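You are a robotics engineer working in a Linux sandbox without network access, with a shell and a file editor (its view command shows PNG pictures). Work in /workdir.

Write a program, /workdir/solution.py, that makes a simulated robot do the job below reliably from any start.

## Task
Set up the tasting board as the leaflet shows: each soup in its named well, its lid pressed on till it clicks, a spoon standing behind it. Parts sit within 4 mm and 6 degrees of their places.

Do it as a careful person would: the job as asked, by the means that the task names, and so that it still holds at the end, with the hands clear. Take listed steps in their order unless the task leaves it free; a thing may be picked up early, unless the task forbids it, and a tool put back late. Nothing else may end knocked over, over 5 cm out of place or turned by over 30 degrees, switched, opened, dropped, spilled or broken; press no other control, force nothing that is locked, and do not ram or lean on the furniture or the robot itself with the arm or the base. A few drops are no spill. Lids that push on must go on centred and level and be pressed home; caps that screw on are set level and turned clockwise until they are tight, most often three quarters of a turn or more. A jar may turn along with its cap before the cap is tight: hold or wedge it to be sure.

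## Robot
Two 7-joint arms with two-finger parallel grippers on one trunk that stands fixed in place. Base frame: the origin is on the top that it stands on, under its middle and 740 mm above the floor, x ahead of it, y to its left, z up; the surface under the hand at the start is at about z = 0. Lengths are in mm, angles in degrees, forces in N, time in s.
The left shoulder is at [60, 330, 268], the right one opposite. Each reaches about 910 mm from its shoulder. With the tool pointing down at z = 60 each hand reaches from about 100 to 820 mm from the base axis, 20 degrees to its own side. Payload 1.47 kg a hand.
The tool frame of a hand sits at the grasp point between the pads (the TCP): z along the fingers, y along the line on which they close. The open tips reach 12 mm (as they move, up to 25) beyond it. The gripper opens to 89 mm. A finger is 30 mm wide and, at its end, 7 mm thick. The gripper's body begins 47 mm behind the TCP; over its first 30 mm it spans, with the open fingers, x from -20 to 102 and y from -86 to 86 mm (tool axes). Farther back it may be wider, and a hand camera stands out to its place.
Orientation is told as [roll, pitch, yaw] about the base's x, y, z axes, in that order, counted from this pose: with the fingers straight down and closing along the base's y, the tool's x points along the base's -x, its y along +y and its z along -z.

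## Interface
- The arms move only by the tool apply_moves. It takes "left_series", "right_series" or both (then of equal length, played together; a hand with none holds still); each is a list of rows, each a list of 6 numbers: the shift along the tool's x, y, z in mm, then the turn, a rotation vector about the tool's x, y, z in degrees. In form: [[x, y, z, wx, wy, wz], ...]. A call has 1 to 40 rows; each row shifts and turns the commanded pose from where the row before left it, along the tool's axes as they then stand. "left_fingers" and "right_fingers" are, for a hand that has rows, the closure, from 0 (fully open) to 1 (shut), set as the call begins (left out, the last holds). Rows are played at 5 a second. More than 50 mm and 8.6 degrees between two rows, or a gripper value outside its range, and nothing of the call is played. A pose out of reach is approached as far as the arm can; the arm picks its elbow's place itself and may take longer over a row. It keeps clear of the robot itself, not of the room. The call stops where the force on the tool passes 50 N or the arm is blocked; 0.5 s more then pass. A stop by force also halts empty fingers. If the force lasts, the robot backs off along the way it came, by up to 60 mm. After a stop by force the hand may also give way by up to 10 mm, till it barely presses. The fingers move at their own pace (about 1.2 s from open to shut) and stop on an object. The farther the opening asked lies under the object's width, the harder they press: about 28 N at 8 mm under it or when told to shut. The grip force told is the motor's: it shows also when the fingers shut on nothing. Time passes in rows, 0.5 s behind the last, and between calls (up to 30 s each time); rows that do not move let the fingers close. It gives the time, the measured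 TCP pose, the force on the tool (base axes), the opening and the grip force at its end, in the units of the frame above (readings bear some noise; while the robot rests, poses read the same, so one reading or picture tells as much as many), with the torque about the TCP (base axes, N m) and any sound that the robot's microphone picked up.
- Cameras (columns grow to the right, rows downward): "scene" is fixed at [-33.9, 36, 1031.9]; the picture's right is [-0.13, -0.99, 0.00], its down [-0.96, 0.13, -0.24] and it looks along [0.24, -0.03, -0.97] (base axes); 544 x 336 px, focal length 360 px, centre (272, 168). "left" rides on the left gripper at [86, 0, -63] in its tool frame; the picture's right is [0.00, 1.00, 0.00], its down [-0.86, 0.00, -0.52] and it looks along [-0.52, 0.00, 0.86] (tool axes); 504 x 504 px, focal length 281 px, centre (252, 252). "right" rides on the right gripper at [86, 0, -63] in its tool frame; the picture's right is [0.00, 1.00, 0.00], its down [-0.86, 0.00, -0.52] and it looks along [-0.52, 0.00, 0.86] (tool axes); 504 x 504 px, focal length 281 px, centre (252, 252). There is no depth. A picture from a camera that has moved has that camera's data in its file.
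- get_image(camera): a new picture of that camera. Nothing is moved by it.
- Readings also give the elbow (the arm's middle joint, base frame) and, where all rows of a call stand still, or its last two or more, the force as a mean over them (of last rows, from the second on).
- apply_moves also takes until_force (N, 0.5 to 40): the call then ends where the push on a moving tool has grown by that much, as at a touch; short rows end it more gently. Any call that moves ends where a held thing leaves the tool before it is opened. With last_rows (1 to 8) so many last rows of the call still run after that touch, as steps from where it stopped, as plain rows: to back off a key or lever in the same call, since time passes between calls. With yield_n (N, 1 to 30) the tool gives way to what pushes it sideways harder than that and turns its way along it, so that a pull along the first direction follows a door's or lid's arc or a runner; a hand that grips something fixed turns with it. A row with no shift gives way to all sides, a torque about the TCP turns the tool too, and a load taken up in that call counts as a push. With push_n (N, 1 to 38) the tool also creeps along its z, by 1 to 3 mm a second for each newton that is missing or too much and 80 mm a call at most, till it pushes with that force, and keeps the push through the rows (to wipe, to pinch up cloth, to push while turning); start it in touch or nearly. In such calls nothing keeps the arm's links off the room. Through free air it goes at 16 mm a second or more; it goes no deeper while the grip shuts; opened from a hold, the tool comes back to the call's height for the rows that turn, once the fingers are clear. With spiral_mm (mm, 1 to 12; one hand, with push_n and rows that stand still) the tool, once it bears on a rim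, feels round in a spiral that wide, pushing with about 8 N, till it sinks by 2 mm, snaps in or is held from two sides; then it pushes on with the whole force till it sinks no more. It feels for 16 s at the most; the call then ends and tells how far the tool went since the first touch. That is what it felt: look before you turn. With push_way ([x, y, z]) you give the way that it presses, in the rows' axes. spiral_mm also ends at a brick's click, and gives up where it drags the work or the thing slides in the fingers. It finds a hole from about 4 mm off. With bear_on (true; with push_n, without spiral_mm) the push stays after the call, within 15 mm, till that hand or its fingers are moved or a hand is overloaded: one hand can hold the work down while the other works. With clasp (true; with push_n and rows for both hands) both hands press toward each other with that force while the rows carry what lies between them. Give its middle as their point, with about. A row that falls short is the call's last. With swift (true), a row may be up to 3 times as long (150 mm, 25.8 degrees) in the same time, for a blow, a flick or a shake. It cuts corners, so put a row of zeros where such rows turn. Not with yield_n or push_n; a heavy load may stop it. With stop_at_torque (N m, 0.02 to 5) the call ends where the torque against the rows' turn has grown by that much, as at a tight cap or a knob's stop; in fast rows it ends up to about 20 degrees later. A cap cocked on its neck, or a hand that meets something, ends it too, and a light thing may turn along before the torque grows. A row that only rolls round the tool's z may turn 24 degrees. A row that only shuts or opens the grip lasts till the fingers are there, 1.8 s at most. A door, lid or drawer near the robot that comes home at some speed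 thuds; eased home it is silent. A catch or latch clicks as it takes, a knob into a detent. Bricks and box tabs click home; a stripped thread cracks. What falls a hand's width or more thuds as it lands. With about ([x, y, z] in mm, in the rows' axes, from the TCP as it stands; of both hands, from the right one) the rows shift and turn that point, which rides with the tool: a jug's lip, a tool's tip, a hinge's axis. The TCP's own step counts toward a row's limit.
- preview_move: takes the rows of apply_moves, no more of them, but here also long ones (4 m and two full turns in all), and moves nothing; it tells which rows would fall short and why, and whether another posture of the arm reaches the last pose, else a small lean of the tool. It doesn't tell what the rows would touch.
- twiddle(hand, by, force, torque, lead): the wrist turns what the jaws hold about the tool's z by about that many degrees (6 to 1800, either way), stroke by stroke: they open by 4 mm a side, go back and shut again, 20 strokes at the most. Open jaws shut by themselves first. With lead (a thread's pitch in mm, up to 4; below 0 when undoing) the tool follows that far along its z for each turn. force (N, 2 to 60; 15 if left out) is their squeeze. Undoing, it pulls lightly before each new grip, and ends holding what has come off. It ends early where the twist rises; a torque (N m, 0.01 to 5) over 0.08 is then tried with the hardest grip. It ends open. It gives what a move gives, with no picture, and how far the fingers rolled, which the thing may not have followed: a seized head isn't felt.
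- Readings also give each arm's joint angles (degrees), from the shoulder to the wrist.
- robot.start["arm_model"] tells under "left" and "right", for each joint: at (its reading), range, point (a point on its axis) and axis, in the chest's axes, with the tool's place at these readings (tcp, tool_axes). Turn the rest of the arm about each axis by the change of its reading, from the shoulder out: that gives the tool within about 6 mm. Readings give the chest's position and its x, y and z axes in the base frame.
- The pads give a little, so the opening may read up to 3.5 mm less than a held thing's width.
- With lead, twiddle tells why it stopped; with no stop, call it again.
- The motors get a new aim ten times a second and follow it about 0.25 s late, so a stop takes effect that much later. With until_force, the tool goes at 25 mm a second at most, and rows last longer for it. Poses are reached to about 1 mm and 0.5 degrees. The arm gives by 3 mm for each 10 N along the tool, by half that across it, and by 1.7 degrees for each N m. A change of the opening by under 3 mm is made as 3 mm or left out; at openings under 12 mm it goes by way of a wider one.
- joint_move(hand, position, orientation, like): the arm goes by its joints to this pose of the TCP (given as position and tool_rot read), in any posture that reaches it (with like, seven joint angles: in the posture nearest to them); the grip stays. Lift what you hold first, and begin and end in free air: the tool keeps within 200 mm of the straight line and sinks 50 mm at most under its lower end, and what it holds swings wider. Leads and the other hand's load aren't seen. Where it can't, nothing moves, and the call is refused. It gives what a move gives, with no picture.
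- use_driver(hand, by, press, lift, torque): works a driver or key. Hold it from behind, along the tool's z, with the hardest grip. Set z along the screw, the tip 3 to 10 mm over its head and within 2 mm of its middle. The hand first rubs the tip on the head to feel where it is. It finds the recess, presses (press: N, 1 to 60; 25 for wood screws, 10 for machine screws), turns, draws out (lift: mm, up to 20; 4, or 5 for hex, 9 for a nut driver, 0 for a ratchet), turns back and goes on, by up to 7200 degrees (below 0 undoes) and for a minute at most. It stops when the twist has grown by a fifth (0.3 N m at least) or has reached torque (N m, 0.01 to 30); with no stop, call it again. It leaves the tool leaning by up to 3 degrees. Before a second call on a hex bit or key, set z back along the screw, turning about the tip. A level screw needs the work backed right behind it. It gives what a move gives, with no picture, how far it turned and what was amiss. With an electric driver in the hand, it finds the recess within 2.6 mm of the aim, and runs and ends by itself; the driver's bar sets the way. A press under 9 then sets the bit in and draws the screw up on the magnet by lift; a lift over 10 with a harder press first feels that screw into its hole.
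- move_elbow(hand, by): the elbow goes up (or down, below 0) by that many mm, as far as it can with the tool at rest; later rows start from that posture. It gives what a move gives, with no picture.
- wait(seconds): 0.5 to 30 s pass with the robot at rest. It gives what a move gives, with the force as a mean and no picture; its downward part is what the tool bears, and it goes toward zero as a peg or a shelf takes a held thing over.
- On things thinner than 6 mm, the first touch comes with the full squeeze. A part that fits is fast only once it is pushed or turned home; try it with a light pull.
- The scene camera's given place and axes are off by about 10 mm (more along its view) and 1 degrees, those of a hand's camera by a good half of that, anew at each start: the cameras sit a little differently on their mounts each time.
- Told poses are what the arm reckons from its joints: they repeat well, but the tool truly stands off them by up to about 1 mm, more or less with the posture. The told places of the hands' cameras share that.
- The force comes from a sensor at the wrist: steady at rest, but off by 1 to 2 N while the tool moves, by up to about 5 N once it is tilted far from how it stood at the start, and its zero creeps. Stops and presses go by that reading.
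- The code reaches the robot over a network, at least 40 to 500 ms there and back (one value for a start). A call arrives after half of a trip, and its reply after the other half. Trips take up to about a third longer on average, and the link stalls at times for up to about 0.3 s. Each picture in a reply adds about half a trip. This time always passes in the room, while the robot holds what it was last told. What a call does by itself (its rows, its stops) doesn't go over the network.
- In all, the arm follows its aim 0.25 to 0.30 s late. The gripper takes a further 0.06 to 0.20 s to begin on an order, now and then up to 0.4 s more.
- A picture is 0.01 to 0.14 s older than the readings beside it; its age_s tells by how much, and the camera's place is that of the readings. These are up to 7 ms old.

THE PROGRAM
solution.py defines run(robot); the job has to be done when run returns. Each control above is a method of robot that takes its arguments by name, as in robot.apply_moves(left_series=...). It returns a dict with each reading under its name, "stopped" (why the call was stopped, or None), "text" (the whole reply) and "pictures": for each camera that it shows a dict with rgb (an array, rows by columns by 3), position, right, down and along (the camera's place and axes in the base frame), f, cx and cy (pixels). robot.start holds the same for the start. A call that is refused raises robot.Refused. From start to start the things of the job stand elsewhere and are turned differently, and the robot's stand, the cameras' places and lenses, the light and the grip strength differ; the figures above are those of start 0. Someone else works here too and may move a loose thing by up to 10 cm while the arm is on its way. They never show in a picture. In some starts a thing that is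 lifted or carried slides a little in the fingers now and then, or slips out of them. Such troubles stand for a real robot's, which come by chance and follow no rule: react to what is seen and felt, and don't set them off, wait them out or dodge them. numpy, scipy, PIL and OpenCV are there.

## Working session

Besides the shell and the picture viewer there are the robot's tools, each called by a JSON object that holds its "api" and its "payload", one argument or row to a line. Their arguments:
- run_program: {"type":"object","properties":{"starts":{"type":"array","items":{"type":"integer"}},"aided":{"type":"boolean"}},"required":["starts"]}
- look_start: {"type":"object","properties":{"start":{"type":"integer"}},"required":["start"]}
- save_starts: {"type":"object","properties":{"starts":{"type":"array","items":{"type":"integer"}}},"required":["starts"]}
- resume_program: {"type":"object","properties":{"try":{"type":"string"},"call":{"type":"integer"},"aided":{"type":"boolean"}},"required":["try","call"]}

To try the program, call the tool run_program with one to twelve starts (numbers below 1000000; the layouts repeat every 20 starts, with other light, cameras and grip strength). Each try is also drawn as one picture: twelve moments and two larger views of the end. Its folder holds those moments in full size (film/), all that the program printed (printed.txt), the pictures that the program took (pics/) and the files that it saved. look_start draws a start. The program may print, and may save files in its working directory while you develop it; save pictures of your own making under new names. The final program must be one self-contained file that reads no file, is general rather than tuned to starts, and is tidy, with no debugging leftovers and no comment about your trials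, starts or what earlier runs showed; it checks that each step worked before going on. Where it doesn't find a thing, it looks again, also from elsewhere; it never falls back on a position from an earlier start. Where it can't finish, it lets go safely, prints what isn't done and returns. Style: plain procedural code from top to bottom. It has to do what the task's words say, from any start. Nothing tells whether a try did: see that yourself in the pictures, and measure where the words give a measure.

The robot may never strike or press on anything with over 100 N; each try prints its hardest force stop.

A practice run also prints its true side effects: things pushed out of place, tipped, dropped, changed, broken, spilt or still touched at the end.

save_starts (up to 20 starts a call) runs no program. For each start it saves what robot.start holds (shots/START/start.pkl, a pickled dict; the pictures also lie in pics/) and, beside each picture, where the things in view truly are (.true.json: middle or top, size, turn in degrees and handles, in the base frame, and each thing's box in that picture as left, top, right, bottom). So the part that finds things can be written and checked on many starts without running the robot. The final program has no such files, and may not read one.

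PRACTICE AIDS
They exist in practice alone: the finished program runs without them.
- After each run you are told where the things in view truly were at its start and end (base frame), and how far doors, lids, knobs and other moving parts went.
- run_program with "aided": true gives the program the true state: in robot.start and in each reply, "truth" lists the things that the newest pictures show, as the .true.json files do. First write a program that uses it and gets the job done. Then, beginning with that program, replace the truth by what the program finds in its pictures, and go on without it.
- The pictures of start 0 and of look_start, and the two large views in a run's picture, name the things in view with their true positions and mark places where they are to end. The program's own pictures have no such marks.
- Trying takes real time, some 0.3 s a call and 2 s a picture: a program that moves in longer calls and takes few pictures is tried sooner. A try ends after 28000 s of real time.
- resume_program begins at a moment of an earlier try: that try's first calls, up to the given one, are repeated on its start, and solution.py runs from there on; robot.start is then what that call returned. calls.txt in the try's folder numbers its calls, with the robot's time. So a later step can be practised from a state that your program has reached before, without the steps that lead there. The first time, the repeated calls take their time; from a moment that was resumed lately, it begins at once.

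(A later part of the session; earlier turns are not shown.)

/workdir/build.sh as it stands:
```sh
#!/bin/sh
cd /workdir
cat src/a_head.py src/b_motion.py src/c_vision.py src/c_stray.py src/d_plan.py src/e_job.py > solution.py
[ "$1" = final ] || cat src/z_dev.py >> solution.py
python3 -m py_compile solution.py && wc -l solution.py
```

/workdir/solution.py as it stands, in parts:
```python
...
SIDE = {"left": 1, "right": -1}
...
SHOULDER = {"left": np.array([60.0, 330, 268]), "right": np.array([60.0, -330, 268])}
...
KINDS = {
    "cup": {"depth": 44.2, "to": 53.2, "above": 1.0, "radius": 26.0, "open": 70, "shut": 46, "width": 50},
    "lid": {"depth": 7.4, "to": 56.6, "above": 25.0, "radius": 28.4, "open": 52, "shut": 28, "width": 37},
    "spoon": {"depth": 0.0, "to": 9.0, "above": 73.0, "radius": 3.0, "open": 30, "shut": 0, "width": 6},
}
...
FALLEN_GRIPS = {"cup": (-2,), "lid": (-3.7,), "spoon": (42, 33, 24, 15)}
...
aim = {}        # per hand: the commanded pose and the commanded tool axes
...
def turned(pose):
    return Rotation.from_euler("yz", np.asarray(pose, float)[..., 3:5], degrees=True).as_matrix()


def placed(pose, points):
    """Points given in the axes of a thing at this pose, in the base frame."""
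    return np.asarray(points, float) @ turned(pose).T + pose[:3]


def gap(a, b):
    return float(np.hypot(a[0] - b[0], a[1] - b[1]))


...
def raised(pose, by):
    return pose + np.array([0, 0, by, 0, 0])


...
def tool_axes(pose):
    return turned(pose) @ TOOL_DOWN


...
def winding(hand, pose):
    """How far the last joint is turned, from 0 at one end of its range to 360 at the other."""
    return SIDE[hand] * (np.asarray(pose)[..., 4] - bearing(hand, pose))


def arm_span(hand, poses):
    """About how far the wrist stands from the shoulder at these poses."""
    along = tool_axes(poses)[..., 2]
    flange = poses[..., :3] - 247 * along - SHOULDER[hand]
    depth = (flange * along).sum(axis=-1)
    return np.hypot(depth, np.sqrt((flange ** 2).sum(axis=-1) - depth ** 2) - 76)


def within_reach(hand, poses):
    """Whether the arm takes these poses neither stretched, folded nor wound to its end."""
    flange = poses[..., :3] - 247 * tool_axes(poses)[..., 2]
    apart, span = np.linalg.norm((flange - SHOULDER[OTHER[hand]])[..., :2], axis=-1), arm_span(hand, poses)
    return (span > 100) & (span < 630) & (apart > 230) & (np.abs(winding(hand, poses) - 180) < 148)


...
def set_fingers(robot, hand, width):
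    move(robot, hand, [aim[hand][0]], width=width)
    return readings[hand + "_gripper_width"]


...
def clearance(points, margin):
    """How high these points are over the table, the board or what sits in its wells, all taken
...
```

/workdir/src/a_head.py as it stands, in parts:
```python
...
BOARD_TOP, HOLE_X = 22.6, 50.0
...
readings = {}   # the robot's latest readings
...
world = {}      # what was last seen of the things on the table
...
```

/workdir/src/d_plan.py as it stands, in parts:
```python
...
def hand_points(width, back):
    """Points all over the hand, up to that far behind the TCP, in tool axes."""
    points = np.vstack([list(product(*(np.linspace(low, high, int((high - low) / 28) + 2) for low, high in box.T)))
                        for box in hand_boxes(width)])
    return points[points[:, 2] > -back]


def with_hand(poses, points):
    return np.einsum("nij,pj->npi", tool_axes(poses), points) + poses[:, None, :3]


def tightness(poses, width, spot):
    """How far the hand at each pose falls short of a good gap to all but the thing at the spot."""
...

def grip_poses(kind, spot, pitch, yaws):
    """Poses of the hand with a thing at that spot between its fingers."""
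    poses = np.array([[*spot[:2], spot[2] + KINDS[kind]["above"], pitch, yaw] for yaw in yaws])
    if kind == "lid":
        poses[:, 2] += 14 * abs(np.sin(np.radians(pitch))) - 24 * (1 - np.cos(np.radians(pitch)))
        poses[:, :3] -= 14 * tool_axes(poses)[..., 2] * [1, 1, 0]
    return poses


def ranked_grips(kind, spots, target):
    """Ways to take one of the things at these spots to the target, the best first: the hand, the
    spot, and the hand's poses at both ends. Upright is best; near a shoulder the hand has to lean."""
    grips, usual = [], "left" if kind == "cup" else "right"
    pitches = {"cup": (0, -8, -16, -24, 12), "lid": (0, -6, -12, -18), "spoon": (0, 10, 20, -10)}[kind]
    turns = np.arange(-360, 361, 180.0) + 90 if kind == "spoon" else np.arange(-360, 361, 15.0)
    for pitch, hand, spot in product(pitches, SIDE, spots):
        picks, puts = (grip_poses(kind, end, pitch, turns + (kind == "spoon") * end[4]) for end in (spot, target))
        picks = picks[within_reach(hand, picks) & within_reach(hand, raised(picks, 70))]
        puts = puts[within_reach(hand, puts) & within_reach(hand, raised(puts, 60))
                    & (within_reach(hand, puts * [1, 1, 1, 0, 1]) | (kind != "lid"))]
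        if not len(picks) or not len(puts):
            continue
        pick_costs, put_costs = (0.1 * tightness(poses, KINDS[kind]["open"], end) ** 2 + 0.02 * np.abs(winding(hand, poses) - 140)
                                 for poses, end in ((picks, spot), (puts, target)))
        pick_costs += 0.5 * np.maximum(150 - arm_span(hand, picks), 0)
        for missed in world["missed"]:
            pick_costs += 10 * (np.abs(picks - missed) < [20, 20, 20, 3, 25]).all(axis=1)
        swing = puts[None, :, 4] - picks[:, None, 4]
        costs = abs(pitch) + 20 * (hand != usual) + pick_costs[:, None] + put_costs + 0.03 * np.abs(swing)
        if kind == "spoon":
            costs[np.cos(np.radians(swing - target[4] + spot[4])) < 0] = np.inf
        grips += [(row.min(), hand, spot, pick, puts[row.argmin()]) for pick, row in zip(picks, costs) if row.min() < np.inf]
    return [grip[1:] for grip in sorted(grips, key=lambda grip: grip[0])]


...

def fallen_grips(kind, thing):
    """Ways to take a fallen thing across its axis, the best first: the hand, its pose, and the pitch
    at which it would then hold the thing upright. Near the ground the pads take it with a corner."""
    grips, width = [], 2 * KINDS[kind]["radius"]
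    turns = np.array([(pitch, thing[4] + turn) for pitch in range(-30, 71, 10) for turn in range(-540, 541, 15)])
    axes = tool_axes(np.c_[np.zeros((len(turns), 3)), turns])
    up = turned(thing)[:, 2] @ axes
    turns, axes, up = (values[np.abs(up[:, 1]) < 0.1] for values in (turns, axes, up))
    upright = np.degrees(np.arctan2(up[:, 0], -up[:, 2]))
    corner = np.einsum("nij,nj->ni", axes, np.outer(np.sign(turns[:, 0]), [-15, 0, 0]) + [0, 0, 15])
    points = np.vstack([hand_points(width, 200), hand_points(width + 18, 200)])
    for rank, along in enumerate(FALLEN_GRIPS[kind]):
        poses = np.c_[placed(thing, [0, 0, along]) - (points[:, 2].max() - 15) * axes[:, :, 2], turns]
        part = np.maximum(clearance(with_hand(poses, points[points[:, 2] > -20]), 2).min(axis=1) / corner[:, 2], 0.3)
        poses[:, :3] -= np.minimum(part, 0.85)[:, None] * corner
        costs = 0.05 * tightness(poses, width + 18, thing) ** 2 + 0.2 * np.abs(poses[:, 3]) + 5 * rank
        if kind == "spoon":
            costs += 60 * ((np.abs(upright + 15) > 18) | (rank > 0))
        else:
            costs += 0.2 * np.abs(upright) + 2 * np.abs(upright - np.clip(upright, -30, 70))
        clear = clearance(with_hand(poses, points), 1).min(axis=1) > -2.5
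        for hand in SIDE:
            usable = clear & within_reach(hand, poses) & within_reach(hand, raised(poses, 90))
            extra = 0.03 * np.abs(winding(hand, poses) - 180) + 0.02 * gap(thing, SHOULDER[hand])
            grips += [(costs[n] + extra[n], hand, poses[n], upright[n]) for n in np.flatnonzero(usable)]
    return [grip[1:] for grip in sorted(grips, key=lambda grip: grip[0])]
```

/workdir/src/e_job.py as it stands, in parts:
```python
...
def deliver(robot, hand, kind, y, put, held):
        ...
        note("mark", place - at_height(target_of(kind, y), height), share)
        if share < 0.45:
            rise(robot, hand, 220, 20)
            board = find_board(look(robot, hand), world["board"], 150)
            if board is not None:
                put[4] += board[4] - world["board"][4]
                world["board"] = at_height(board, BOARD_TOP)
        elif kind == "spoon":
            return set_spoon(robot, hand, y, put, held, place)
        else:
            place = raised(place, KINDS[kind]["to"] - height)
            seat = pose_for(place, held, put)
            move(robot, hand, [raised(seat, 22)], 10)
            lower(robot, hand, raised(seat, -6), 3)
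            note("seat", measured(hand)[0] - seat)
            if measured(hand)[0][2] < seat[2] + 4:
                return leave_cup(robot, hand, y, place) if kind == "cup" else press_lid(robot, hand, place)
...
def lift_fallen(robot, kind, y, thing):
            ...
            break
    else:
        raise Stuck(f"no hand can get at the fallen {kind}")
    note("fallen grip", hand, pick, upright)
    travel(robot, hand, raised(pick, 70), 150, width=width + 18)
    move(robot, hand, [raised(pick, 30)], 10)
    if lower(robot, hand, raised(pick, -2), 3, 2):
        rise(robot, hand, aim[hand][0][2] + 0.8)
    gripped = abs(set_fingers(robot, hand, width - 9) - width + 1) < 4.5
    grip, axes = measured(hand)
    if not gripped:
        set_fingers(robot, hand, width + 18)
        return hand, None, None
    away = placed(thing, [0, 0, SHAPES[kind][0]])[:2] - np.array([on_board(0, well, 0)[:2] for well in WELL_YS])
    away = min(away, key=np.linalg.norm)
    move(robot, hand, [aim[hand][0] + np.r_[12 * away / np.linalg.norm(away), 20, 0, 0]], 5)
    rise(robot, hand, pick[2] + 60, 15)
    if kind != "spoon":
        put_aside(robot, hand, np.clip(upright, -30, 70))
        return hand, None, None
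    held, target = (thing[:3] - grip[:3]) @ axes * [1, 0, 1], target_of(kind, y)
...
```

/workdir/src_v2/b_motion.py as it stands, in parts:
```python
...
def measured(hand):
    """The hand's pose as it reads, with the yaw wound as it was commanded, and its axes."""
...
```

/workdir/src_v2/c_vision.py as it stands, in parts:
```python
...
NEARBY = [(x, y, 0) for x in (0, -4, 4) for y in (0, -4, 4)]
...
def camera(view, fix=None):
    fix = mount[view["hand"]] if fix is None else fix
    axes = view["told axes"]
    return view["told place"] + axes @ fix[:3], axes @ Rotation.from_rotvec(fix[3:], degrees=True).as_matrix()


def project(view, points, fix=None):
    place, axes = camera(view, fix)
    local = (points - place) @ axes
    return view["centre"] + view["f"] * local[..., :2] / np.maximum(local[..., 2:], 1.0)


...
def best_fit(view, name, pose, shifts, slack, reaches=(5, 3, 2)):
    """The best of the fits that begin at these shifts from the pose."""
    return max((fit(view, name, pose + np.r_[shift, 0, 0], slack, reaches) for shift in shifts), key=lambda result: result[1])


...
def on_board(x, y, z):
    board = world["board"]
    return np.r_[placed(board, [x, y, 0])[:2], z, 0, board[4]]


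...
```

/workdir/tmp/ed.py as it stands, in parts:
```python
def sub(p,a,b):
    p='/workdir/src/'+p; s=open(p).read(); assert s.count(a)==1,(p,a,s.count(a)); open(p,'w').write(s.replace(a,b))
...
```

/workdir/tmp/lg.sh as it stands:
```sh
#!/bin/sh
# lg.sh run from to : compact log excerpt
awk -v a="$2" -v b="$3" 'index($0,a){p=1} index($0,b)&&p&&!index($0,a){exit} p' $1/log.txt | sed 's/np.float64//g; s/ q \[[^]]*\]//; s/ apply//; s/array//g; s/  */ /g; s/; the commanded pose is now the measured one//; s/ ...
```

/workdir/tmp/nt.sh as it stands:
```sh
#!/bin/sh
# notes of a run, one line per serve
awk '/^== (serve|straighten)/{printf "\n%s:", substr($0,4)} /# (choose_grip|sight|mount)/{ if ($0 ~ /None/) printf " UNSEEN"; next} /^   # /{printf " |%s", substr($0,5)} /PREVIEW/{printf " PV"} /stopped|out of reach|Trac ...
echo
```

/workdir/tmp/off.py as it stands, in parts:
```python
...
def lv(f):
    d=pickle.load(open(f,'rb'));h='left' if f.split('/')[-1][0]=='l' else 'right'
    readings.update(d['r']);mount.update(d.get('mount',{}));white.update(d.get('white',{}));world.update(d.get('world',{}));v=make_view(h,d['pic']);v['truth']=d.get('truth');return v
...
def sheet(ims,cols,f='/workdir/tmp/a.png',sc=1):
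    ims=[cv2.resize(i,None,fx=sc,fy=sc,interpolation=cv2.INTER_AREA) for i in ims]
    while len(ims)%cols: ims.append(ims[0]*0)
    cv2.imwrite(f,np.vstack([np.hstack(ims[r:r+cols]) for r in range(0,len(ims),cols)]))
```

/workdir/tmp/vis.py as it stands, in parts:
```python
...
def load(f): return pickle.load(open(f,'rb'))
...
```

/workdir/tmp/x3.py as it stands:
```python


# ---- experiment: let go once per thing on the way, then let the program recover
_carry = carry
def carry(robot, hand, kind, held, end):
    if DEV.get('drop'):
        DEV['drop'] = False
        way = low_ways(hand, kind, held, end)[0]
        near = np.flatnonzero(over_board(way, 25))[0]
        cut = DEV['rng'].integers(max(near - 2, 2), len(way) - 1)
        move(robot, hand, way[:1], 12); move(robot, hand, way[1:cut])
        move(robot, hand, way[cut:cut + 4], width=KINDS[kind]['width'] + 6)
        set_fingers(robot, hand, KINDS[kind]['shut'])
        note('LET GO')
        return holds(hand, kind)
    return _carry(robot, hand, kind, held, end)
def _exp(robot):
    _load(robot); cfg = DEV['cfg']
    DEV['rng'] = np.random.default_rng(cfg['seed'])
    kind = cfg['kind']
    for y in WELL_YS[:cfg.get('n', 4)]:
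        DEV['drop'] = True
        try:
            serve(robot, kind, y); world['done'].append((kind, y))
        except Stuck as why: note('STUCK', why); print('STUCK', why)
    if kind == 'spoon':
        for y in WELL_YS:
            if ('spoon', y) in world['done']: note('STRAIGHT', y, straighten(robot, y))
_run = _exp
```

{"api": "resume_program", "payload": {
  "try": "016_start10",
  "call": 104,
  "aided": true
}}

```text
start 10: the program ran to its end; ended at 693 s after 285 calls; force stops 0; side effects: none; picture: runs/025_start10/film.png
truly, at the start (base frame, mm): tomato soup sample middle [162.0, 59.0, 23.0], turned -99.0 degrees; split pea soup sample middle [366.0, 377.0, 23.0], turned 85.0 degrees; corn soup sample middle [130.0, 207.0, 23.0], turned -89.0 degrees; black bean soup sample middle [223.0, 299.0, 23.0], turned -40.0 degrees; tasting spoon middle [492.0, -234.0, 52.0], turned -80.0 degrees; tasting spoon middle [499.0, -277.0, 52.0], turned -80.0 degrees; tasting spoon middle [506.0, -321.0, 52.0], turned -80.0 degrees; tasting spoon middle [514.0, -364.0, 52.0], turned -80.0 degrees; dome lid middle [238.0, -239.0, 9.0], turned 112.0 degrees; dome lid middle [169.0, -329.0, 9.0], turned 103.0 degrees; dome lid middle [392.0, -260.0, 9.0], turned 77.0 degrees; dome lid middle [303.0, -373.0, 9.0], turned 58.0 degrees; leaflet middle [600.0, 21.0, 133.0], turned -88.0 degrees; tasting board middle [369.0, -8.0, 12.0], turned -90.0 degrees; napkin carton middle [683.0, 292.0, 58.0], turned -92.0 degrees; spoon block middle [503.0, -299.0, 11.0], turned -80.0 degrees
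truly, at the end (base frame, mm): tomato soup sample middle [368.0, 113.0, 32.0], turned -100.0 degrees; split pea soup sample middle [368.0, 33.0, 32.0], turned 85.0 degrees; corn soup sample middle [369.0, -47.0, 32.0], turned -89.0 degrees; black bean soup sample middle [369.0, -127.0, 32.0], turned -55.0 degrees; tasting spoon middle [492.0, -234.0, 52.0], turned -80.0 degrees; tasting spoon middle [499.0, -277.0, 52.0], turned -80.0 degrees; tasting spoon middle [506.0, -321.0, 52.0], turned -80.0 degrees; tasting spoon middle [514.0, -364.0, 52.0], turned -80.0 degrees; dome lid middle [369.0, -47.0, 57.0], turned 165.0 degrees; dome lid middle [369.0, -127.0, 57.0], turned 157.0 degrees; dome lid middle [368.0, 33.0, 57.0], turned 149.0 degrees; dome lid middle [337.0, 93.0, 48.0], turned 69.0 degrees; tasting board middle [369.0, -8.0, 12.0], turned -90.0 degrees; spoon block middle [503.0, -299.0, 11.0], turned -80.0 degrees; leaflet middle [600.0, 21.0, 133.0], turned -88.0 degrees; spoon carton middle [683.0, -308.0, 58.0], turned -88.0 degrees
STUCK no hand can get at the fallen lid
elbow 259 done 7
```

```bash
cd /workdir && sh tmp/nt.sh runs/025_start10 1100
```

```text
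 | {'pkl': '/workdir/runs/016_start10/r109.pkl', 't': 171.2, 'kind': 'lid', 'seed': 1} 171.2
serve lid 120: | LET GO | located [336.9 96.4 47.8 40. -149.8] 0.72 | located [337. 96.3 47.1 40.8 -150.2] 0.7 | TRUE [(([0. , -1.3, 1.9]), 41)] | STUCK no hand can get at the fallen lid
serve lid 40: | LET GO | located [282.1 -108.3 19.2 24.2 -179.9] 0.84 | located [282.3 -108.3 19.9 25.8 -180. ] 0.83 | TRUE [(([0.7, -0.7, 1.1]), 27)] | fallen grip right [283.9 -108.3 27.7 0. -180. ] -25.83 | located [178.5 -35.9 7.3 1.2 4. ] 0.99 | located [178.6 -35.9 7.9 1.9 14.8] 0.96 | TRUE [(([0.4, -1.1, 1.1]), 0)] | held lid [-0.3 -0.5 2.3] 0.11 0.93 | mark [-1.1 1.3 0.6] 0.94 | seat [0.6 -0.2 -1.4 -0. -0.1] | lid [0.1 -0.2 -0.2] 0.94 | touch [0.5 0. 24.4 0. -0.1] SNAP (left)
serve lid -40: | LET GO | located [332.4 -56.1 46.7 40.2 -166.2] 0.65 | located [332.3 -56.3 46.7 40.1 -165.6] 0.66 | TRUE [(([-0.3, -0.7, 1.3]), 40)] | fallen grip right [335. -55.6 55.8 20. -165.6] -20.06 | located [177.8 -37.8 8. 1.6 69.4] 0.96 | located [178. -37.7 8. 1.8 6.4] 0.91 | TRUE [(([1. , -1.3, 1. ]), 0)] | held lid [-0.3 -1.1 2.1] 0.16 0.88 | mark [-1.3 1.5 0.7] 0.94 | seat [0.2 -0.4 0. 0.1 -0.1] | lid [0.2 -1.2 -0.4] 0.9 | touch [0.2 -0.3 24.9 0.1 -0.1] SNAP (left)
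serve lid -120: !!579.8 ["right hand out of reach, approached as far as the arm can: row 1 (row 1: the arm would meet the robot' PV !!596.3 ["right hand out of reach, approached as far as the arm can: row 1 (row 1: the arm would meet the robot' PV PV | LET GO | located [366.3 -133.3 59.1 10. -105.6] 0.9 | located [366.3 -133.1 58.9 11.3 -97.8] 0.83 | TRUE [(([0.7, -1.9, 1.1]), 11)] | held lid [-2.1 -0.9 3.3] 7.56 0.81 | mark [-1.5 0.9 0.5] 0.91 | seat [-0.1 0.1 -1.9 -0.1 -0.1] | lid [-0.3 -0.1 -0.3] 0.9 | touch [-0.1 1. 24.8 -0.2 -0.1] SNAP
```

```bash
cd /workdir && sh tmp/lg.sh runs/025_start10 "== serve lid -120" "LET GO" 260 | head -40; cat > tmp/g1.py <<'E'
from f3 import *
exec(compile(open('/workdir/src/d_plan.py').read(),'d_plan','exec'))
f=sorted(glob.glob('/workdir/runs/025_start10/r0*.pkl'))[5];v=lv(f);print(f,world['done'])
thing=np.array([337.,96.3,47.1,40.8,-150.2])
for g in fallen_grips('lid',thing)[:6]: print(g)
E
python3 tmp/g1.py
```

```text
== serve lid -120
== fetch lid -120
207 r [368.1, -48.5, 260.1] [0.2, 0.1, -90.0] F [-0.4, 0.2, -0.3] w 43.9 t 567.2 
208 r joint [350.2, -404.8, 330.3] [-0.1, 0.1, -90.1] F [-0.7, -0.1, -0.2] w 43.9 t 570.1 
 # choose_grip lid -> ('right', ([ 168.2, -328.7, 7.4, 0. , 0. ]), ([ 172.5, -328.7, 35.6, -18. , -180. ]), ([ 370.3, -123.1, 84.8, -18. , -105. ])) cpu 0.23
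210 r {'right': 0.41} [172.9, -327.8, 90.8] [0.1, -18.2, -179.8] F [-1.4, -1.0, 1.4] w 52.0 t 575.4 
211 r PIC lid d[-3.9, -1.2, -81.8] z[0.0, 18.0] yaw103.0 tilt0
 # sight lid -120 -> [ 168.1 -328.3 7.7 0. 0. ] cpu 0.2
212 r [172.7, -327.6, 70.8] [0.1, -18.0, -179.8] F [-1.5, -1.0, 1.4] w 52.0 t 578.5 
213 r PIC lid d[-3.7, -1.4, -61.8] z[0.0, 18.0] yaw103.0 tilt0
 # sight lid -120 -> [ 168.1 -328.2 7.8 0. 0. ] cpu 0.19
214 r {'until_force': 4} [172.6, -327.7, 68.8] [0.0, -18.1, -179.8] F [-1.2, -1.1, 1.5] w 52.0 t 579.8 ["right hand out of reach, approached as far as the arm can: row 1 (row 1: the arm would meet the robot's body; short by 3.0 mm and 0.0 degrees)"]
215 r {'right': 0.41} [172.8, -327.7, 68.9] [0.1, -18.0, -179.8] F [-1.1, -1.1, 1.7] w 52.0 t 580.8 
216 r [172.1, -327.6, 90.5] [0.0, -17.9, -179.8] F [-1.0, -0.8, 1.2] w 52.0 t 581.7 
== fetch lid -120
217 r [269.6, -328.3, 260.2] [0.0, -18.1, -179.8] F [-1.1, -0.3, 0.9] w 52.0 t 584.5 
218 r joint [350.3, -406.0, 330.2] [-0.1, 0.1, -89.8] F [-0.5, 0.1, -0.1] w 52.0 t 587.2 
219 r PREVIEW right hand would fall short: row 4, 5, 6 (row 4: the arm would meet the robot's body; short by 19.0 mm and 0.0 degrees; another posture of the arm rea
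 # choose_grip lid -> ('right', ([ 167.9, -328.3, 7.4, 0. , 0. ]), ([ 172.2, -328.3, 35.6, -18. , -180. ]), ([ 370.3, -123.1, 84.8, -18. , -105. ])) cpu 0.23
221 r {'right': 0.41} [171.9, -328.6, 90.4] [0.1, -18.1, -180.0] F [-1.7, -0.6, 1.5] w 52.0 t 592.8 
222 r PIC lid d[-2.9, -0.4, -81.4] z[0.0, 18.0] yaw103.0 tilt0
 # sight lid -120 -> [ 168.2 -328.1 7.7 0. 0. ] cpu 0.17
223 r [172.3, -328.6, 70.1] [0.1, -18.1, -180.0] F [-1.3, -0.6, 1.5] w 52.0 t 595.0 
224 r PIC lid d[-3.3, -0.4, -61.1] z[0.0, 18.0] yaw103.0 tilt0
 # sight lid -120 -> [ 168.2 -328.2 7.8 0. 0. ] cpu 0.19
225 r {'until_force': 4} [172.1, -328.5, 69.4] [0.1, -18.0, -180.0] F [-1.5, -0.7, 1.6] w 52.0 t 596.3 ["right hand out of reach, approached as far as the arm can: row 1 (row 1: the arm would meet the robot's body; short by 4.0 mm and 0.0 degrees)"]
226 r {'right': 0.41} [172.2, -328.5, 69.5] [0.1, -17.9, -180.0] F [-1.3, -0.7, 1.7] w 52.0 t 597.2 
227 r [172.6, -328.5, 91.2] [0.1, -17.8, -180.0] F [-1.3, -0.6, 1.2] w 52.0 t 598.2 
== fetch lid -120
228 r [271.0, -328.9, 260.2] [0.0, -18.0, -180.0] F [-1.3, -0.6, 1.4] w 52.0 t 601.0 
229 r joint [350.3, -405.3, 329.8] [0.1, 0.0, -90.1] F [-0.3, 0.0, 0.0] w 52.0 t 603.7 
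230 r PREVIEW right hand would fall short: row 4, 5, 6 (row 4: the arm would meet the robot's body; short by 19.0 mm and 0.0 degrees; another posture of the arm rea
231 r PREVIEW right hand would fall short: row 5, 6, 7 (row 5: the arm would meet the robot's body; short by 19.0 mm and 0.0 degrees; another posture of the arm rea
 # choose_grip lid -> ('right', ([ 168. , -328.1, 7.4, 0. , 0. ]), ([ 172.2, -327. , 35.6, -18. , -165. ]), ([ 370.3, -123.1, 84.8, -18. , -105. ])) cpu 0.22
233 r {'right': 0.41} [171.5, -326.8, 90.2] [0.0, -18.1, -164.9] F [-1.3, -1.3, 1.1] w 52.0 t 609.1 
234 r PIC lid d[-2.5, -2.2, -81.2] z[0.0, 18.0] yaw103.0 tilt0
 # sight lid -120 -> [ 168.2 -328.4 7.7 0. 0. ] cpu 0.17
235 r [172.5, -326.9, 70.5] [-0.1, -18.0, -164.9] F [-1.2, -1.1, 1.0] w 52.0 t 611.6 
236 r PIC lid d[-3.5, -2.1, -61.5] z[0.0, 18.0] yaw103.0 tilt0
 # sight lid -120 -> [ 167.9 -328.4 7.7 0. 0. ] cpu 0.18
/workdir/runs/025_start10/r024.pkl [('cup', 120), ('cup', 40), ('cup', -40), ('cup', -120)]
```

```bash
cd /workdir && python3 - <<'E'
import sys;sys.path.insert(0,'tmp')
from ed import *
F='d_plan.py'
s=open('src/'+F).read();i=s.index('def fallen_grips(')
s=s[:i]+'''def fallen_grips(kind, thing):
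    """Ways to take a fallen thing across its axis, the best first: the hand, its pose, and the pitch
    at which it would then hold the thing upright. Near the ground the pads take it with a corner."""
    grips, width = [], 2 * KINDS[kind]["radius"]
    turns = np.array([(0, 0, 0, pitch, thing[4] + turn) for pitch in range(-30, 71, 10) for turn in range(-540, 541, 10)])
    turns = turns[np.abs(tool_axes(turns)[..., 1] @ turned(thing)[:, 2]) < (0.1 if kind == "spoon" else 0.27)]
    axes = tool_axes(turns)
    up = turned(thing)[:, 2] @ axes
    upright = np.degrees(np.arctan2(up[:, 0], -up[:, 2]))
    corner = np.einsum("nij,nj->ni", axes, np.outer(np.sign(turns[:, 3]), [-15, 0, 0]) + [0, 0, 15])
    points = np.vstack([hand_points(width, 200), hand_points(width + 16, 200)])
    for rank, along in enumerate(FALLEN_GRIPS[kind]):
        poses = np.c_[placed(thing, [0, 0, along]) - (points[:, 2].max() - 15) * axes[..., 2], turns[:, 3:]]
        part = clearance(with_hand(poses, points[points[:, 2] > 0]), 1).min(axis=1) / corner[:, 2]
        poses[:, :3] -= np.clip(part, 0.3, 0.85 if kind == "spoon" else 0.6)[:, None] * corner
        costs = 0.05 * tightness(poses, width + 16, thing) ** 2 + 0.2 * np.abs(poses[:, 3]) + 60 * np.abs(up[:, 1]) + 5 * rank
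        costs += 20 * np.clip(-1.5 - clearance(with_hand(poses, points), 1).min(axis=1), 0, 10) + mistrust(poses)
        if kind == "spoon":
            costs += 60 * ((np.abs(upright + 15) > 18) | (rank > 0))
        else:
            costs += 0.2 * np.abs(upright) + 2 * np.abs(upright - np.clip(upright, -30, 70))
        for hand in SIDE:
            usable = within_reach(hand, poses) & within_reach(hand, raised(poses, 90))
            extra = 0.03 * np.abs(winding(hand, poses) - 180) + 0.02 * gap(thing, SHOULDER[hand])
            grips += [(costs[n] + extra[n], hand, poses[n], upright[n]) for n in np.flatnonzero(usable)]
    return [grip[1:] for grip in sorted(grips, key=lambda grip: grip[0])]


'''
open('src/'+F,'w').write(s)
sub(F,'''        pick_costs += 0.5 * np.maximum(150 - arm_span(hand, picks), 0)
        for missed in world["missed"]:
            pick_costs += 10 * (np.abs(picks - missed) < [20, 20, 20, 3, 25]).all(axis=1)
''','''        pick_costs += 0.5 * np.maximum(150 - arm_span(hand, picks), 0) + mistrust(picks)
''')
sub(F,'''def grip_poses(''','''def mistrust(poses):
    """A cost for poses like those in which a grip has failed."""
    return sum(25 * (np.abs(poses - missed) < [20, 20, 20, 3, 14]).all(axis=1) for missed in world["missed"])


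def grip_poses(''')
F='e_job.py'
s=open('src/'+F).read().replace('width + 18','width + 16');open('src/'+F,'w').write(s)
sub(F,'''    if not gripped:
''','''    if not gripped:
        world["missed"].append(pick)
''')
sub(F,'''    gripped = abs(set_fingers(robot, hand, width - 9) - width + 1) < 4.5
''','''    gripped = aim[hand][0][2] < pick[2] + 8 and abs(set_fingers(robot, hand, width - 9) - width + 1) < 4.5
''')
E
python3 tmp/g1.py; ./build.sh && cat tmp/x3.py >> solution.py
```

```text
/workdir/runs/025_start10/r024.pkl [('cup', 120), ('cup', 40), ('cup', -40), ('cup', -120)]
('left', array([330.22,  95.97,  59.89,  60.  , 189.8 ]), np.float64(20.95376872536566))
('right', array([ 330.22,   95.97,   59.89,   60.  , -170.2 ]), np.float64(20.95376872536566))
('left', array([341.12,  99.89,  62.03,  40.  ,  49.8 ]), np.float64(79.04623127463434))
('left', array([333.02,  96.45,  61.22,  50.  , 189.8 ]), np.float64(10.953768725365672))
('right', array([ 333.02,   96.45,   61.22,   50.  , -170.2 ]), np.float64(10.953768725365675))
('left', array([346.02, 103.27,  59.89,  60.  ,  39.8 ]), np.float64(100.36664038185997))
1355 solution.py
```

{"api": "resume_program", "payload": {
  "try": "016_start15",
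  "call": 204,
  "aided": true
}}

```text
start 15: the program ran to its end; ended at 2754 s after 1347 calls; force stops 0; side effects: none; picture: runs/026_start15/film.png
truly, at the start (base frame, mm): tomato soup sample middle [207.0, 201.0, 23.0], turned 150.0 degrees; split pea soup sample middle [391.0, 155.0, 23.0], turned 166.0 degrees; corn soup sample middle [382.0, 270.0, 23.0], turned -105.0 degrees; black bean soup sample middle [176.0, -48.0, 23.0], turned 65.0 degrees; tasting spoon middle [459.0, -330.0, 52.0], turned -93.0 degrees; tasting spoon middle [457.0, -374.0, 52.0], turned -93.0 degrees; tasting spoon middle [455.0, -418.0, 52.0], turned -93.0 degrees; tasting spoon middle [453.0, -462.0, 52.0], turned -93.0 degrees; dome lid middle [184.0, -271.0, 9.0], turned 69.0 degrees; dome lid middle [270.0, -270.0, 9.0], turned 94.0 degrees; dome lid middle [353.0, -302.0, 9.0], turned 92.0 degrees; dome lid middle [315.0, -429.0, 9.0], turned 111.0 degrees; spoon block middle [456.0, -396.0, 11.0], turned -93.0 degrees; leaflet middle [619.0, -55.0, 133.0], turned -94.0 degrees; spoon carton middle [677.0, -478.0, 58.0], turned -89.0 degrees; spoon carton middle [677.0, -418.0, 58.0], turned -91.0 degrees
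truly, at the end (base frame, mm): tomato soup sample middle [368.0, 63.0, 32.0], turned 150.0 degrees; split pea soup sample middle [369.0, -18.0, 32.0], turned 167.0 degrees; corn soup sample middle [369.0, -97.0, 32.0], turned -104.0 degrees; black bean soup sample middle [369.0, -177.0, 32.0], turned 64.0 degrees; tasting spoon middle [358.0, 244.0, 3.0], turned -105.0 degrees; tasting spoon middle [376.0, 252.0, 3.0], turned 72.0 degrees; tasting spoon middle [423.0, -93.0, 54.0], turned -153.0 degrees; tasting spoon middle [179.0, -59.0, 3.0], turned 156.0 degrees; dome lid middle [369.0, -177.0, 57.0], turned 114.0 degrees; dome lid middle [369.0, -97.0, 57.0], turned 138.0 degrees; dome lid middle [369.0, -18.0, 57.0], turned 77.0 degrees; dome lid middle [368.0, 63.0, 57.0], turned 110.0 degrees; tasting board middle [369.0, -58.0, 12.0], turned -90.0 degrees; leaflet middle [619.0, -55.0, 133.0], turned -94.0 degrees; spoon block middle [456.0, -396.0, 11.0], turned -93.0 degrees; spoon carton middle [683.0, -358.0, 58.0], turned -88.0 degrees
STUCK the spoon would not go into its place
STUCK the spoon would not go into its place
STUCK the spoon would not go into its place
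elbow 449 done 9
```

```bash
cd /workdir && sh tmp/nt.sh runs/026_start15 1300
```

```text
 | {'pkl': '/workdir/runs/016_start15/r207.pkl', 't': 307.7, 'kind': 'spoon', 'seed': 7} 307.7
serve spoon 120: | LET GO | located [422.5 139.1 1.9 91.4 125.4] 1.01 | located [422.2 138.7 2.1 92.3 125.1] 0.99 | TRUE [(([0.8, -1.7, 0.9]), 90)] | fallen grip left [414.2 150.2 22. 70. 125.1] -22.33 | mark [-0.2 0. 0.] 1.0 | tip [-2.1 0.9 3.8] 0.75 hole [12.2 0.3] 1.0 | seat [-0.3 -0.5 -0.5 0.2 -0. ] | tip [-0.8 -0.4 -0.1] 0.95 hole [8.7 -1.1] 1.0 | seat [0.4 -0.6 0. 0.2 -0. ] | tip [-1.5 -0.7 0.6] 0.95 hole [9.6 -1.1] 1.0 | seat [0.1 0.3 -0. 0.2 -0. ] | tip [-1.4 -0.2 0.1] 1.0 hole [10.2 -0.8] 1.0 | seat [0.4 -0.4 0.1 0.2 -0. ] | located [319.7 186.8 1.1 91.1 -127.1] 1.03 | located [320.1 186.6 1.8 91.4 -127. ] 1.01 | TRUE [(([-0.1, 0.4, 1.2]), 90)] | fallen grip left [321.9 189. 24.7 0. 233. ] -91.37 | located [357.1 216.1 1.6 92.3 158.5] 1.03 | located [357. 216.2 1.6 91.9 159.1] 1.01 | TRUE [(([1. , -0.2, 1.4]), 90)] PV | fallen grip left [359.8 215.2 24.4 0. 159.1] -91.92 | located [356.9 244.2 0.6 91.6 163.4] 1.03 | located [357. 244.1 1. 91.6 163. ] 1.01 | TRUE [(([0. , -0.1, 2. ]), 90)] PV | fallen grip left [359.9 243.2 23.9 0. 163. ] -91.62 | located [356.9 245.3 1. 90.7 163.8] 1.03 | located [356.9 245.2 1.4 91.9 164. ] 1.01 | TRUE [(([0.1, -0.2, 1.6]), 90)] PV | fallen grip left [359.7 244.3 24.2 0. 164. ] -91.91 | located [356.6 245.5 0.9 90.6 164.2] 1.03 | locate
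serve spoon 40: | LET GO | located [459. -40.2 15.4 72.2 -156.3] 1.04 | located [458.9 -40. 14.9 71.8 -156.3] 1.03 | TRUE [(([1.1, -1. , 1.1]), 73)] | fallen grip left [469.4 -35.5 25.6 0. 23.7] 71.77 | located [378.2 221.4 6.3 85.9 99.2] 1.0 | located [378.4 221. 7.6 86. 99.2] 0.97 | TRUE [(([0.6, -1. , -0.6]), 85)] | fallen grip left [378.8 218. 25. 0. 279.2] 86.01 | located [378.4 222. 6. 87.7 98.9] 0.97 | located [378.5 221.4 6.1 88.1 98.8] 0.93 | TRUE [(([0.5, -1.4, 0.9]), 85)] | fallen grip left [380. 212.3 27.2 10. 98.8] -78.14 | located [375.3 251.6 3.4 89.5 162.3] 1.02 | located [375.3 251.5 3.3 88.8 162. ] 1.0 | TRUE [(([0.7, -0.5, -0.3]), 90)] PV | fallen grip left [378.1 250.6 25. 0. 162. ] -88.83 | located [375.2 251.8 3.4 90.4 161.9] 1.02 | located [375.6 251.6 2.9 88.5 162.1] 1.0 | TRUE [(([0.4, -0.6, 0.1]), 90)] PV | fallen grip left [386.5 248.1 27.2 10. 162.1] -78.52 | located [376. 252.7 3.2 88.5 161.6] 1.01 | located [375.6 252.4 2.7 89.8 161.8] 1.0 | TRUE [(([0.4, -0.4, 0.3]), 90)] PV | fallen grip left [370.3 254.1 27.2 -10. 161.8] -99.82 | located [375.6 252.5 2.5 90. 161.5] 1.02 | located [376.5 252.2 3.2 89.2 161.9] 1.01 | TRUE [(([-0.5, -0.2, -0.2]), 90)] PV | fallen grip left [383.2 250. 28.6 20. 161.9] -69.21 | located [376.1 252.6 2.9 89. 161.7] 1.02 
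serve spoon -40: | LET GO | located [461.7 -90.9 13.3 75.6 155.8] 1.02 | located [462. -91. 13.9 75. 155.9] 1.0 | TRUE [(([1. , -2. , 1.1]), 74)] | fallen grip right [464.6 -92.2 27.7 0. -24.1] 75.0 | located [179.9 -54.5 1.8 92. -49. ] 1.02 | located [179.7 -54.5 1. 92.3 -48.8] 1.01 | TRUE [(([0.3, -0.5, 2. ]), 90)] | fallen grip right [186.5 -62.3 23.5 60. -48.8] -32.33 | mark [0.3 1.6 0.] 1.0 | tip [-2.5 -0.6 0.9] 0.7 hole [10.5 2.4] 1.0 | seat [-0.2 -0.1 -0.1 0. 0.2] | tip [-0.6 0.1 0.1] 0.7 hole [9.4 1. ] 1.0 | seat [-0.2 0.2 0. 0. 0.2] | tip [-0.2 -0.1 0.1] 0.8 hole [9.6 0.8] 1.0 | seat [0.8 0. -0.1 0. 0.1] | tip [-1.8 -0.2 0.9] 0.75 hole [9.6 1.8] 1.0 | seat [0.1 -0.2 0. 0. 0.2] | located [167.6 -18.6 1.4 92.1 69.2] 1.02 | located [167.4 -18.3 1.4 93.3 68.8] 1.02 | TRUE [(([-0.4, -1.7, 1.6]), 90)] | fallen grip left [172.5 -5.3 21.3 70. 68.8] -23.27 | mark [0.2 0.1 0.] 1.0 | tip [-2.3 0.2 4.2] 0.9 hole [11.9 -3.9] 1.0 | seat [0.6 -0.4 -0. -0.2 -0.3] | tip [0.1 -0.1 -0.2] 0.95 hole [8.7 -0.4] 1.0 | seat [-0.4 0.5 -13.9 -0.2 -0.3]
serve spoon -120: !!1985.6 ['left hand out of reach, approached as far as the arm can: row 5 (row 5: the arm is stretched; short b | LET GO | located [425.6 -138.8 25.9 87.7 122.3] 1.05 | located [425.4 -138.7 26.1 87.9 122.1] 0.96 | TRUE [(([0.6, -2.3, -0.1]), 90)] | fallen grip right [427.2 -141.6 51.7 -30. -237.9] -117.87 | located [178.6 -55.8 2.6 89.2 -113.1] 1.01 | located [178.7 -55.6 3. 89.3 -113.4] 1.01 | TRUE [(([1.3, -1.4, -0. ]), 90)] PV | fallen grip right [179.9 -52.9 25. 0. -113.4] -89.34 | located [178.4 -58.5 2.9 90. -113.8] 1.02 | located [178.2 -58.5 3.2 89.2 -113.6] 1.01 | TRUE [(([0.8, -0.5, -0.2]), 90)] PV | fallen grip right [179.4 -55.8 25. 0. -113.6] -89.22 | located [177.4 -58.2 2.8 88.4 -113.9] 1.01 | located [177.3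 -58.4 2.8 90. -113.9] 1.01 | TRUE [(([0.7, -0.6, 0.2]), 90)] PV | fallen grip right [178.6 -55.7 25. 0. -113.9] -89.98 | located [178.6 -58.2 2.8 89.5 -113.8] 1.01 | located [178.5 -58.4 2.7 89.5 -113.8] 1.01 | TRUE [(([1.5, -0.6, 0.3]), 90)] PV | fallen grip right [179.7 -55.6 25. 0. -113.8] -89.53 | located [178. -58.3 3.3 89. -114. ] 1.01 | located [177.7 -58.4 3.1 89.3 -114.3] 1.01 | TRUE [(([1.3, -0.6, -0.1]), 90)] PV | fallen grip right [178.9 -55.7 25. 0. -114.3] -89.28 | located [178.1 -57.8 2.8 88.5 -113.8] 1.02 | located [177.9 -57
straighten -40: | lean None None ['T10'] | STRAIGHT -40 False
```

```bash
cd /workdir && sh tmp/lg.sh runs/026_start15 "== lift_fallen spoon 120" "== put_aside" 200 | head -48; cat > tmp/g2.py <<'E'
from off import *
ims=[]
for f in sorted(glob.glob(sys.argv[1]+'/*.pkl'),key=lambda f:int(f.split('/')[-1][1:-4])):
    d=pickle.load(open(f,'rb'))
    if d['tag'][0]!='set_spoon':continue
    v=lv(f);p=project(v,on_board(HOLE_X-4,d['tag'][2],BOARD_TOP)[:3])
    im=cv2.getRectSubPix(v['rgb'],(80,80),tuple(map(float,p)))
    im=np.ascontiguousarray(cv2.resize(np.clip(im*1.5,0,255).astype(np.uint8)[::-1,::-1,::-1],None,fx=3,fy=3,interpolation=cv2.INTER_CUBIC));cv2.putText(im,f.split('/')[-1],(3,14),0,.5,(0,255,255),1);ims.append(im)
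sheet(ims[:12],6)
E
python3 - <<'E'
import sys;sys.argv=['x','/workdir/runs/026_start15'];sys.path.insert(0,'/workdir/tmp');exec(open('/workdir/tmp/g2.py').read())
E
```

```text
== lift_fallen spoon 120
31 r [423.2, 139.5, 258.9] [-0.2, 0.2, -2.9] F [-0.1, 0.0, 0.0] w 88.5 t 365.8 
32 r joint [349.0, -456.2, 329.3] [0.1, 0.3, -90.2] F [0.0, 0.0, 0.5] w 88.5 t 367.9 
 # fallen grip left [414.2 150.2 22. 70. 125.1] -22.33
34 l {'left': 0.75} [413.6, 150.0, 91.0] [-0.5, 70.0, 124.5] F [-0.2, 0.4, 0.3] w 21.9 t 371.7 
35 l [414.0, 149.3, 51.7] [-0.5, 69.9, 124.6] F [-0.2, 0.4, 0.4] w 21.9 t 373.8 
36 l {'until_force': 3} [414.0, 150.6, 30.0] [-0.5, 70.0, 124.5] F [-0.3, 0.5, 0.6] w 21.9 t 375.4 
37 l {'until_force': 3} [414.4, 150.9, 23.6] [-0.4, 69.8, 124.6] F [0.1, 0.0, 1.4] w 21.9 t 377.2 ['TOUCH']
38 l [413.6, 150.3, 24.6] [-0.4, 69.9, 124.6] F [-0.2, 0.3, 0.3] w 21.9 t 378.1 
39 l {'left': 1.0} [413.6, 150.4, 24.6] [-0.4, 69.9, 124.6] F [-0.1, 0.4, 0.3] w 6.0 t 379.5 
40 l [421.1, 160.3, 44.0] [-0.4, 69.9, 124.6] F [-0.1, 0.4, 0.5] w 6.0 t 381.2 
41 l [421.3, 160.4, 81.8] [-0.5, 69.9, 124.5] F [-0.2, 0.3, 0.3] w 6.0 t 382.9 
43 l [420.1, 160.2, 140.3] [0.0, -22.3, 125.0] F [0.3, -0.3, -0.1] w 6.0 t 386.7 
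== deliver left spoon 120
45 l [421.1, 160.6, 90.5] [0.0, -22.2, 125.0] F [0.1, -0.2, 0.0] w 6.0 t 388.9 
46 l [440.4, 58.5, 106.1] [-0.1, -22.1, 169.9] F [0.2, -0.1, 0.0] w 6.0 t 391.2 
47 l PIC spoon d[-21.4, 3.5, -15.1] z[45.0, 137.0] yaw-94.0 tilt2
 # mark [-0.2 0. 0. 0. 0. ] 1.0
== set_spoon left 120
48 l [431.5, 58.4, 93.4] [-0.1, -22.1, 169.9] F [0.0, 0.0, 0.1] w 6.0 t 392.9 
49 l {'until_force': 2.5} [431.9, 58.1, 84.1] [-0.1, -22.1, 169.9] F [0.0, -0.3, 0.0] w 6.0 t 394.2 
50 l {'until_force': 2.5} [431.8, 58.2, 84.1] [-0.1, -22.1, 169.9] F [-0.1, -0.3, 0.4] w 6.0 t 395.2 ['TOUCH']
51 l PIC spoon d[-21.8, 3.8, -15.1] z[23.0, 114.0] yaw-94.0 tilt2
 # tip [-2.1 0.9 3.8] 0.75 hole [12.2 0.3] 1.0
52 l [443.9, 58.2, 88.2] [-0.1, -22.1, 169.9] F [0.1, 0.1, -0.3] w 6.0 t 397.1 
53 l {'until_force': 2.5} [443.7, 58.5, 85.0] [-0.1, -22.2, 169.9] F [0.1, -0.1, 0.0] w 6.0 t 397.9 
54 l {'until_force': 2.5} [443.9, 58.1, 83.5] [-0.1, -22.1, 169.9] F [-0.2, -0.2, -0.1] w 6.0 t 399.1 ['TOUCH']
 # seat [-0.3 -0.5 -0.5 0.2 -0. ]
55 l [443.8, 58.7, 94.0] [-0.1, -22.1, 169.9] F [0.0, -0.1, -0.2] w 6.0 t 399.9 
56 l [434.3, 58.3, 96.1] [-0.1, -22.1, 169.9] F [-0.2, -0.4, 0.0] w 6.0 t 400.8 
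57 l {'until_force': 2.5} [436.3, 58.9, 86.2] [-0.1, -22.1, 169.9] F [-0.1, -0.3, -0.1] w 6.0 t 402.0 
58 l {'until_force': 2.5} [435.9, 59.0, 83.7] [-0.1, -22.1, 169.9] F [-0.1, -0.5, 0.3] w 6.0 t 403.5 ['TOUCH']
59 l PIC spoon d[-21.9, 3.0, -14.7] z[23.0, 115.0] yaw-94.0 tilt4
 # tip [-0.8 -0.4 -0.1] 0.95 hole [ 8.7 -1.1] 1.0
60 l [444.5, 57.9, 88.5] [-0.1, -22.1, 169.9] F [0.0, -0.4, -0.1] w 6.0 t 405.3 
61 l {'until_force': 2.5} [444.3, 57.8, 84.8] [-0.1, -22.2, 169.9] F [0.1, -0.1, 0.1] w 6.0 t 406.1 
62 l {'until_force': 2.5} [445.3, 57.4, 83.6] [-0.1, -22.1, 169.9] F [0.4, -0.3, 0.2] w 6.0 t 407.2 ['TOUCH']
 # seat [ 0.4 -0.6 0. 0.2 -0. ]
63 l [444.1, 57.9, 93.5] [-0.1, -22.1, 169.9] F [-0.1, -0.2, -0.3] w 6.0 t 408.1 
64 l [434.9, 57.6, 95.8] [-0.1, -22.1, 169.8] F [0.2, -0.4, -0.3] w 6.0 t 409.0 
65 l {'until_force': 2.5} [436.3, 58.4, 85.5] [-0.1, -22.2, 169.9] F [0.0, -0.3, 0.1] w 6.0 t 410.2 
66 l {'until_force': 2.5} [436.8, 58.1, 83.6] [-0.1, -22.2, 169.9] F [0.0, 0.1, 0.5] w 6.0 t 411.5 ['TOUCH']
67 l PIC spoon d[-21.8, 3.9, -14.6] z[23.0, 115.0] yaw-94.0 tilt5
 # tip [-1.5 -0.7 0.6] 0.95 hole [ 9.6 -1.1] 1.0
68 l [445.8, 56.8, 87.0] [-0.1, -22.1, 169.9] F [-0.1, -0.3, 0.0] w 6.0 t 413.3 
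69 l {'until_force': 2.5} [446.7, 56.4, 84.8] [-0.1, -22.1, 169.9] F [-0.2, -0.2, 0.2] w 6.0 t 414.2 
70 l {'until_force': 2.5} [446.6, 57.4, 83.5] [-0.1, -22.1, 169.9] F [0.1, 0.1, 0.3] w 6.0 t 415.3 ['TOUCH']
 # seat [ 0.1 0.3 -0. 0.2 -0. ]
```

View /workdir/tmp/a.png

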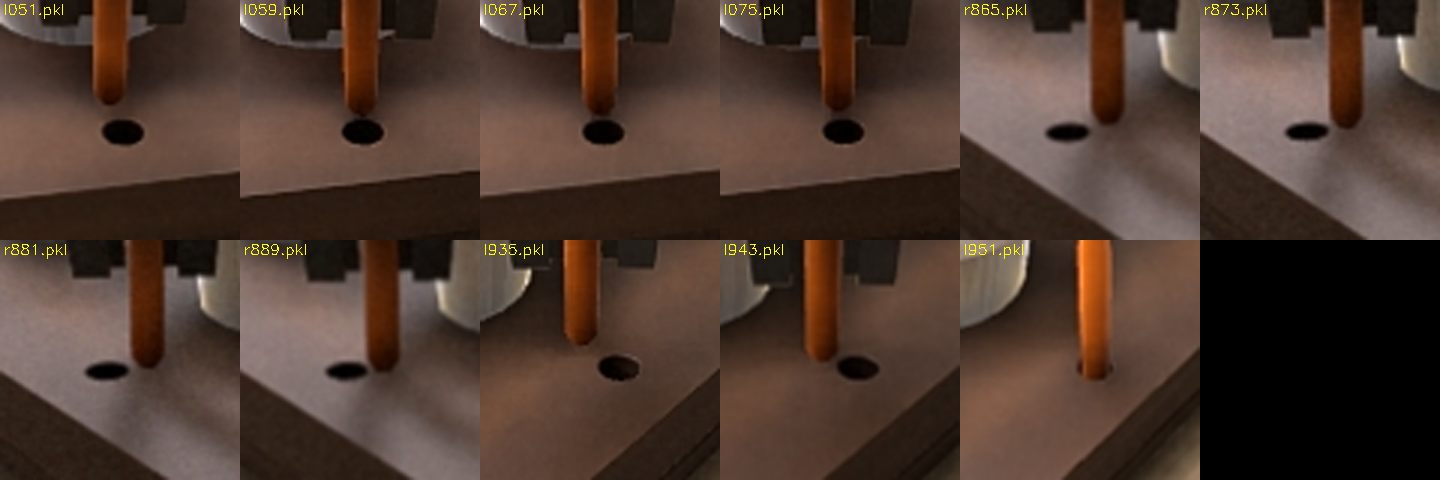

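```bash
cd /workdir && cat > tmp/g3.py <<'E'
from off import *
R=[]
for f in sorted(glob.glob('/workdir/runs/01[56]*/*.pkl')+glob.glob('/workdir/runs/026*/*.pkl')):
    d=pickle.load(open(f,'rb'))
    if not d['tag'] or d['tag'][0]!='set_spoon':continue
    v=lv(f);h=v['hand'];aim.clear();touch,axes=measured(h);y=d['tag'][2]
    if readings[h+'_gripper_width']>8:continue
    T=[t for t in v['truth'] if t['name']=='tasting spoon' and gap(t['centre'],touch)<40]
    B=[t for t in v['truth'] if t['name']=='tasting board']
    if not T or not B:continue
    t=T[0];b=B[0];true_hole=placed(np.r_[b['centre'][:2],0,0,b['yaw']+90],[50,y,0])
    hole,hs=best_fit(v,'hole',on_board(50,y,BOARD_TOP),NEARBY,(3,3,0,0,0))
    tip,ts=best_fit(v,'tip',np.r_[t['centre'][:2],BOARD_TOP,0,touch[4]],NEARBY,(4,3,0,0,0))
    cam=camera(v)[0];e=np.degrees(np.arctan2(cam[2]-BOARD_TOP,gap(cam,tip)))
    err=np.r_[(tip[:2]-hole[:2])-(np.array(t['centre'][:2])-true_hole[:2]),0]@turned(tip)
    R.append((e,*err[:2],t['tilt'],ts))
    if '026' in f: print(f[-8:],np.round(R[-1],1))
R=np.array(R);m=(R[:,3]<=1)&(R[:,0]>45);print(m.sum(),R[m].mean(0),R[m].std(0))
E
python3 tmp/g3.py
```

```text
l051.pkl [36.   3.   0.9  2.   0.8]
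l059.pkl [35.7  3.8 -0.4  4.   1. ]
l067.pkl [35.4  5.6 -0.1  5.   1. ]
l075.pkl [35.   7.4 -0.5  7.   1. ]
l935.pkl [34.5  4.9 -0.3  4.   0.9]
l943.pkl [34.4  4.2 -0.1  4.   1. ]
r865.pkl [25.8  5.2  1.5  2.   0.6]
r873.pkl [25.8  5.6  1.   3.   0.8]
r881.pkl [25.6  6.7  1.   3.   0.8]
r889.pkl [25.5  7.   1.6  2.   0.6]
50 [56.96  1.99  0.72  0.58  0.99] [1.26 0.49 0.57 0.49 0.03]
```

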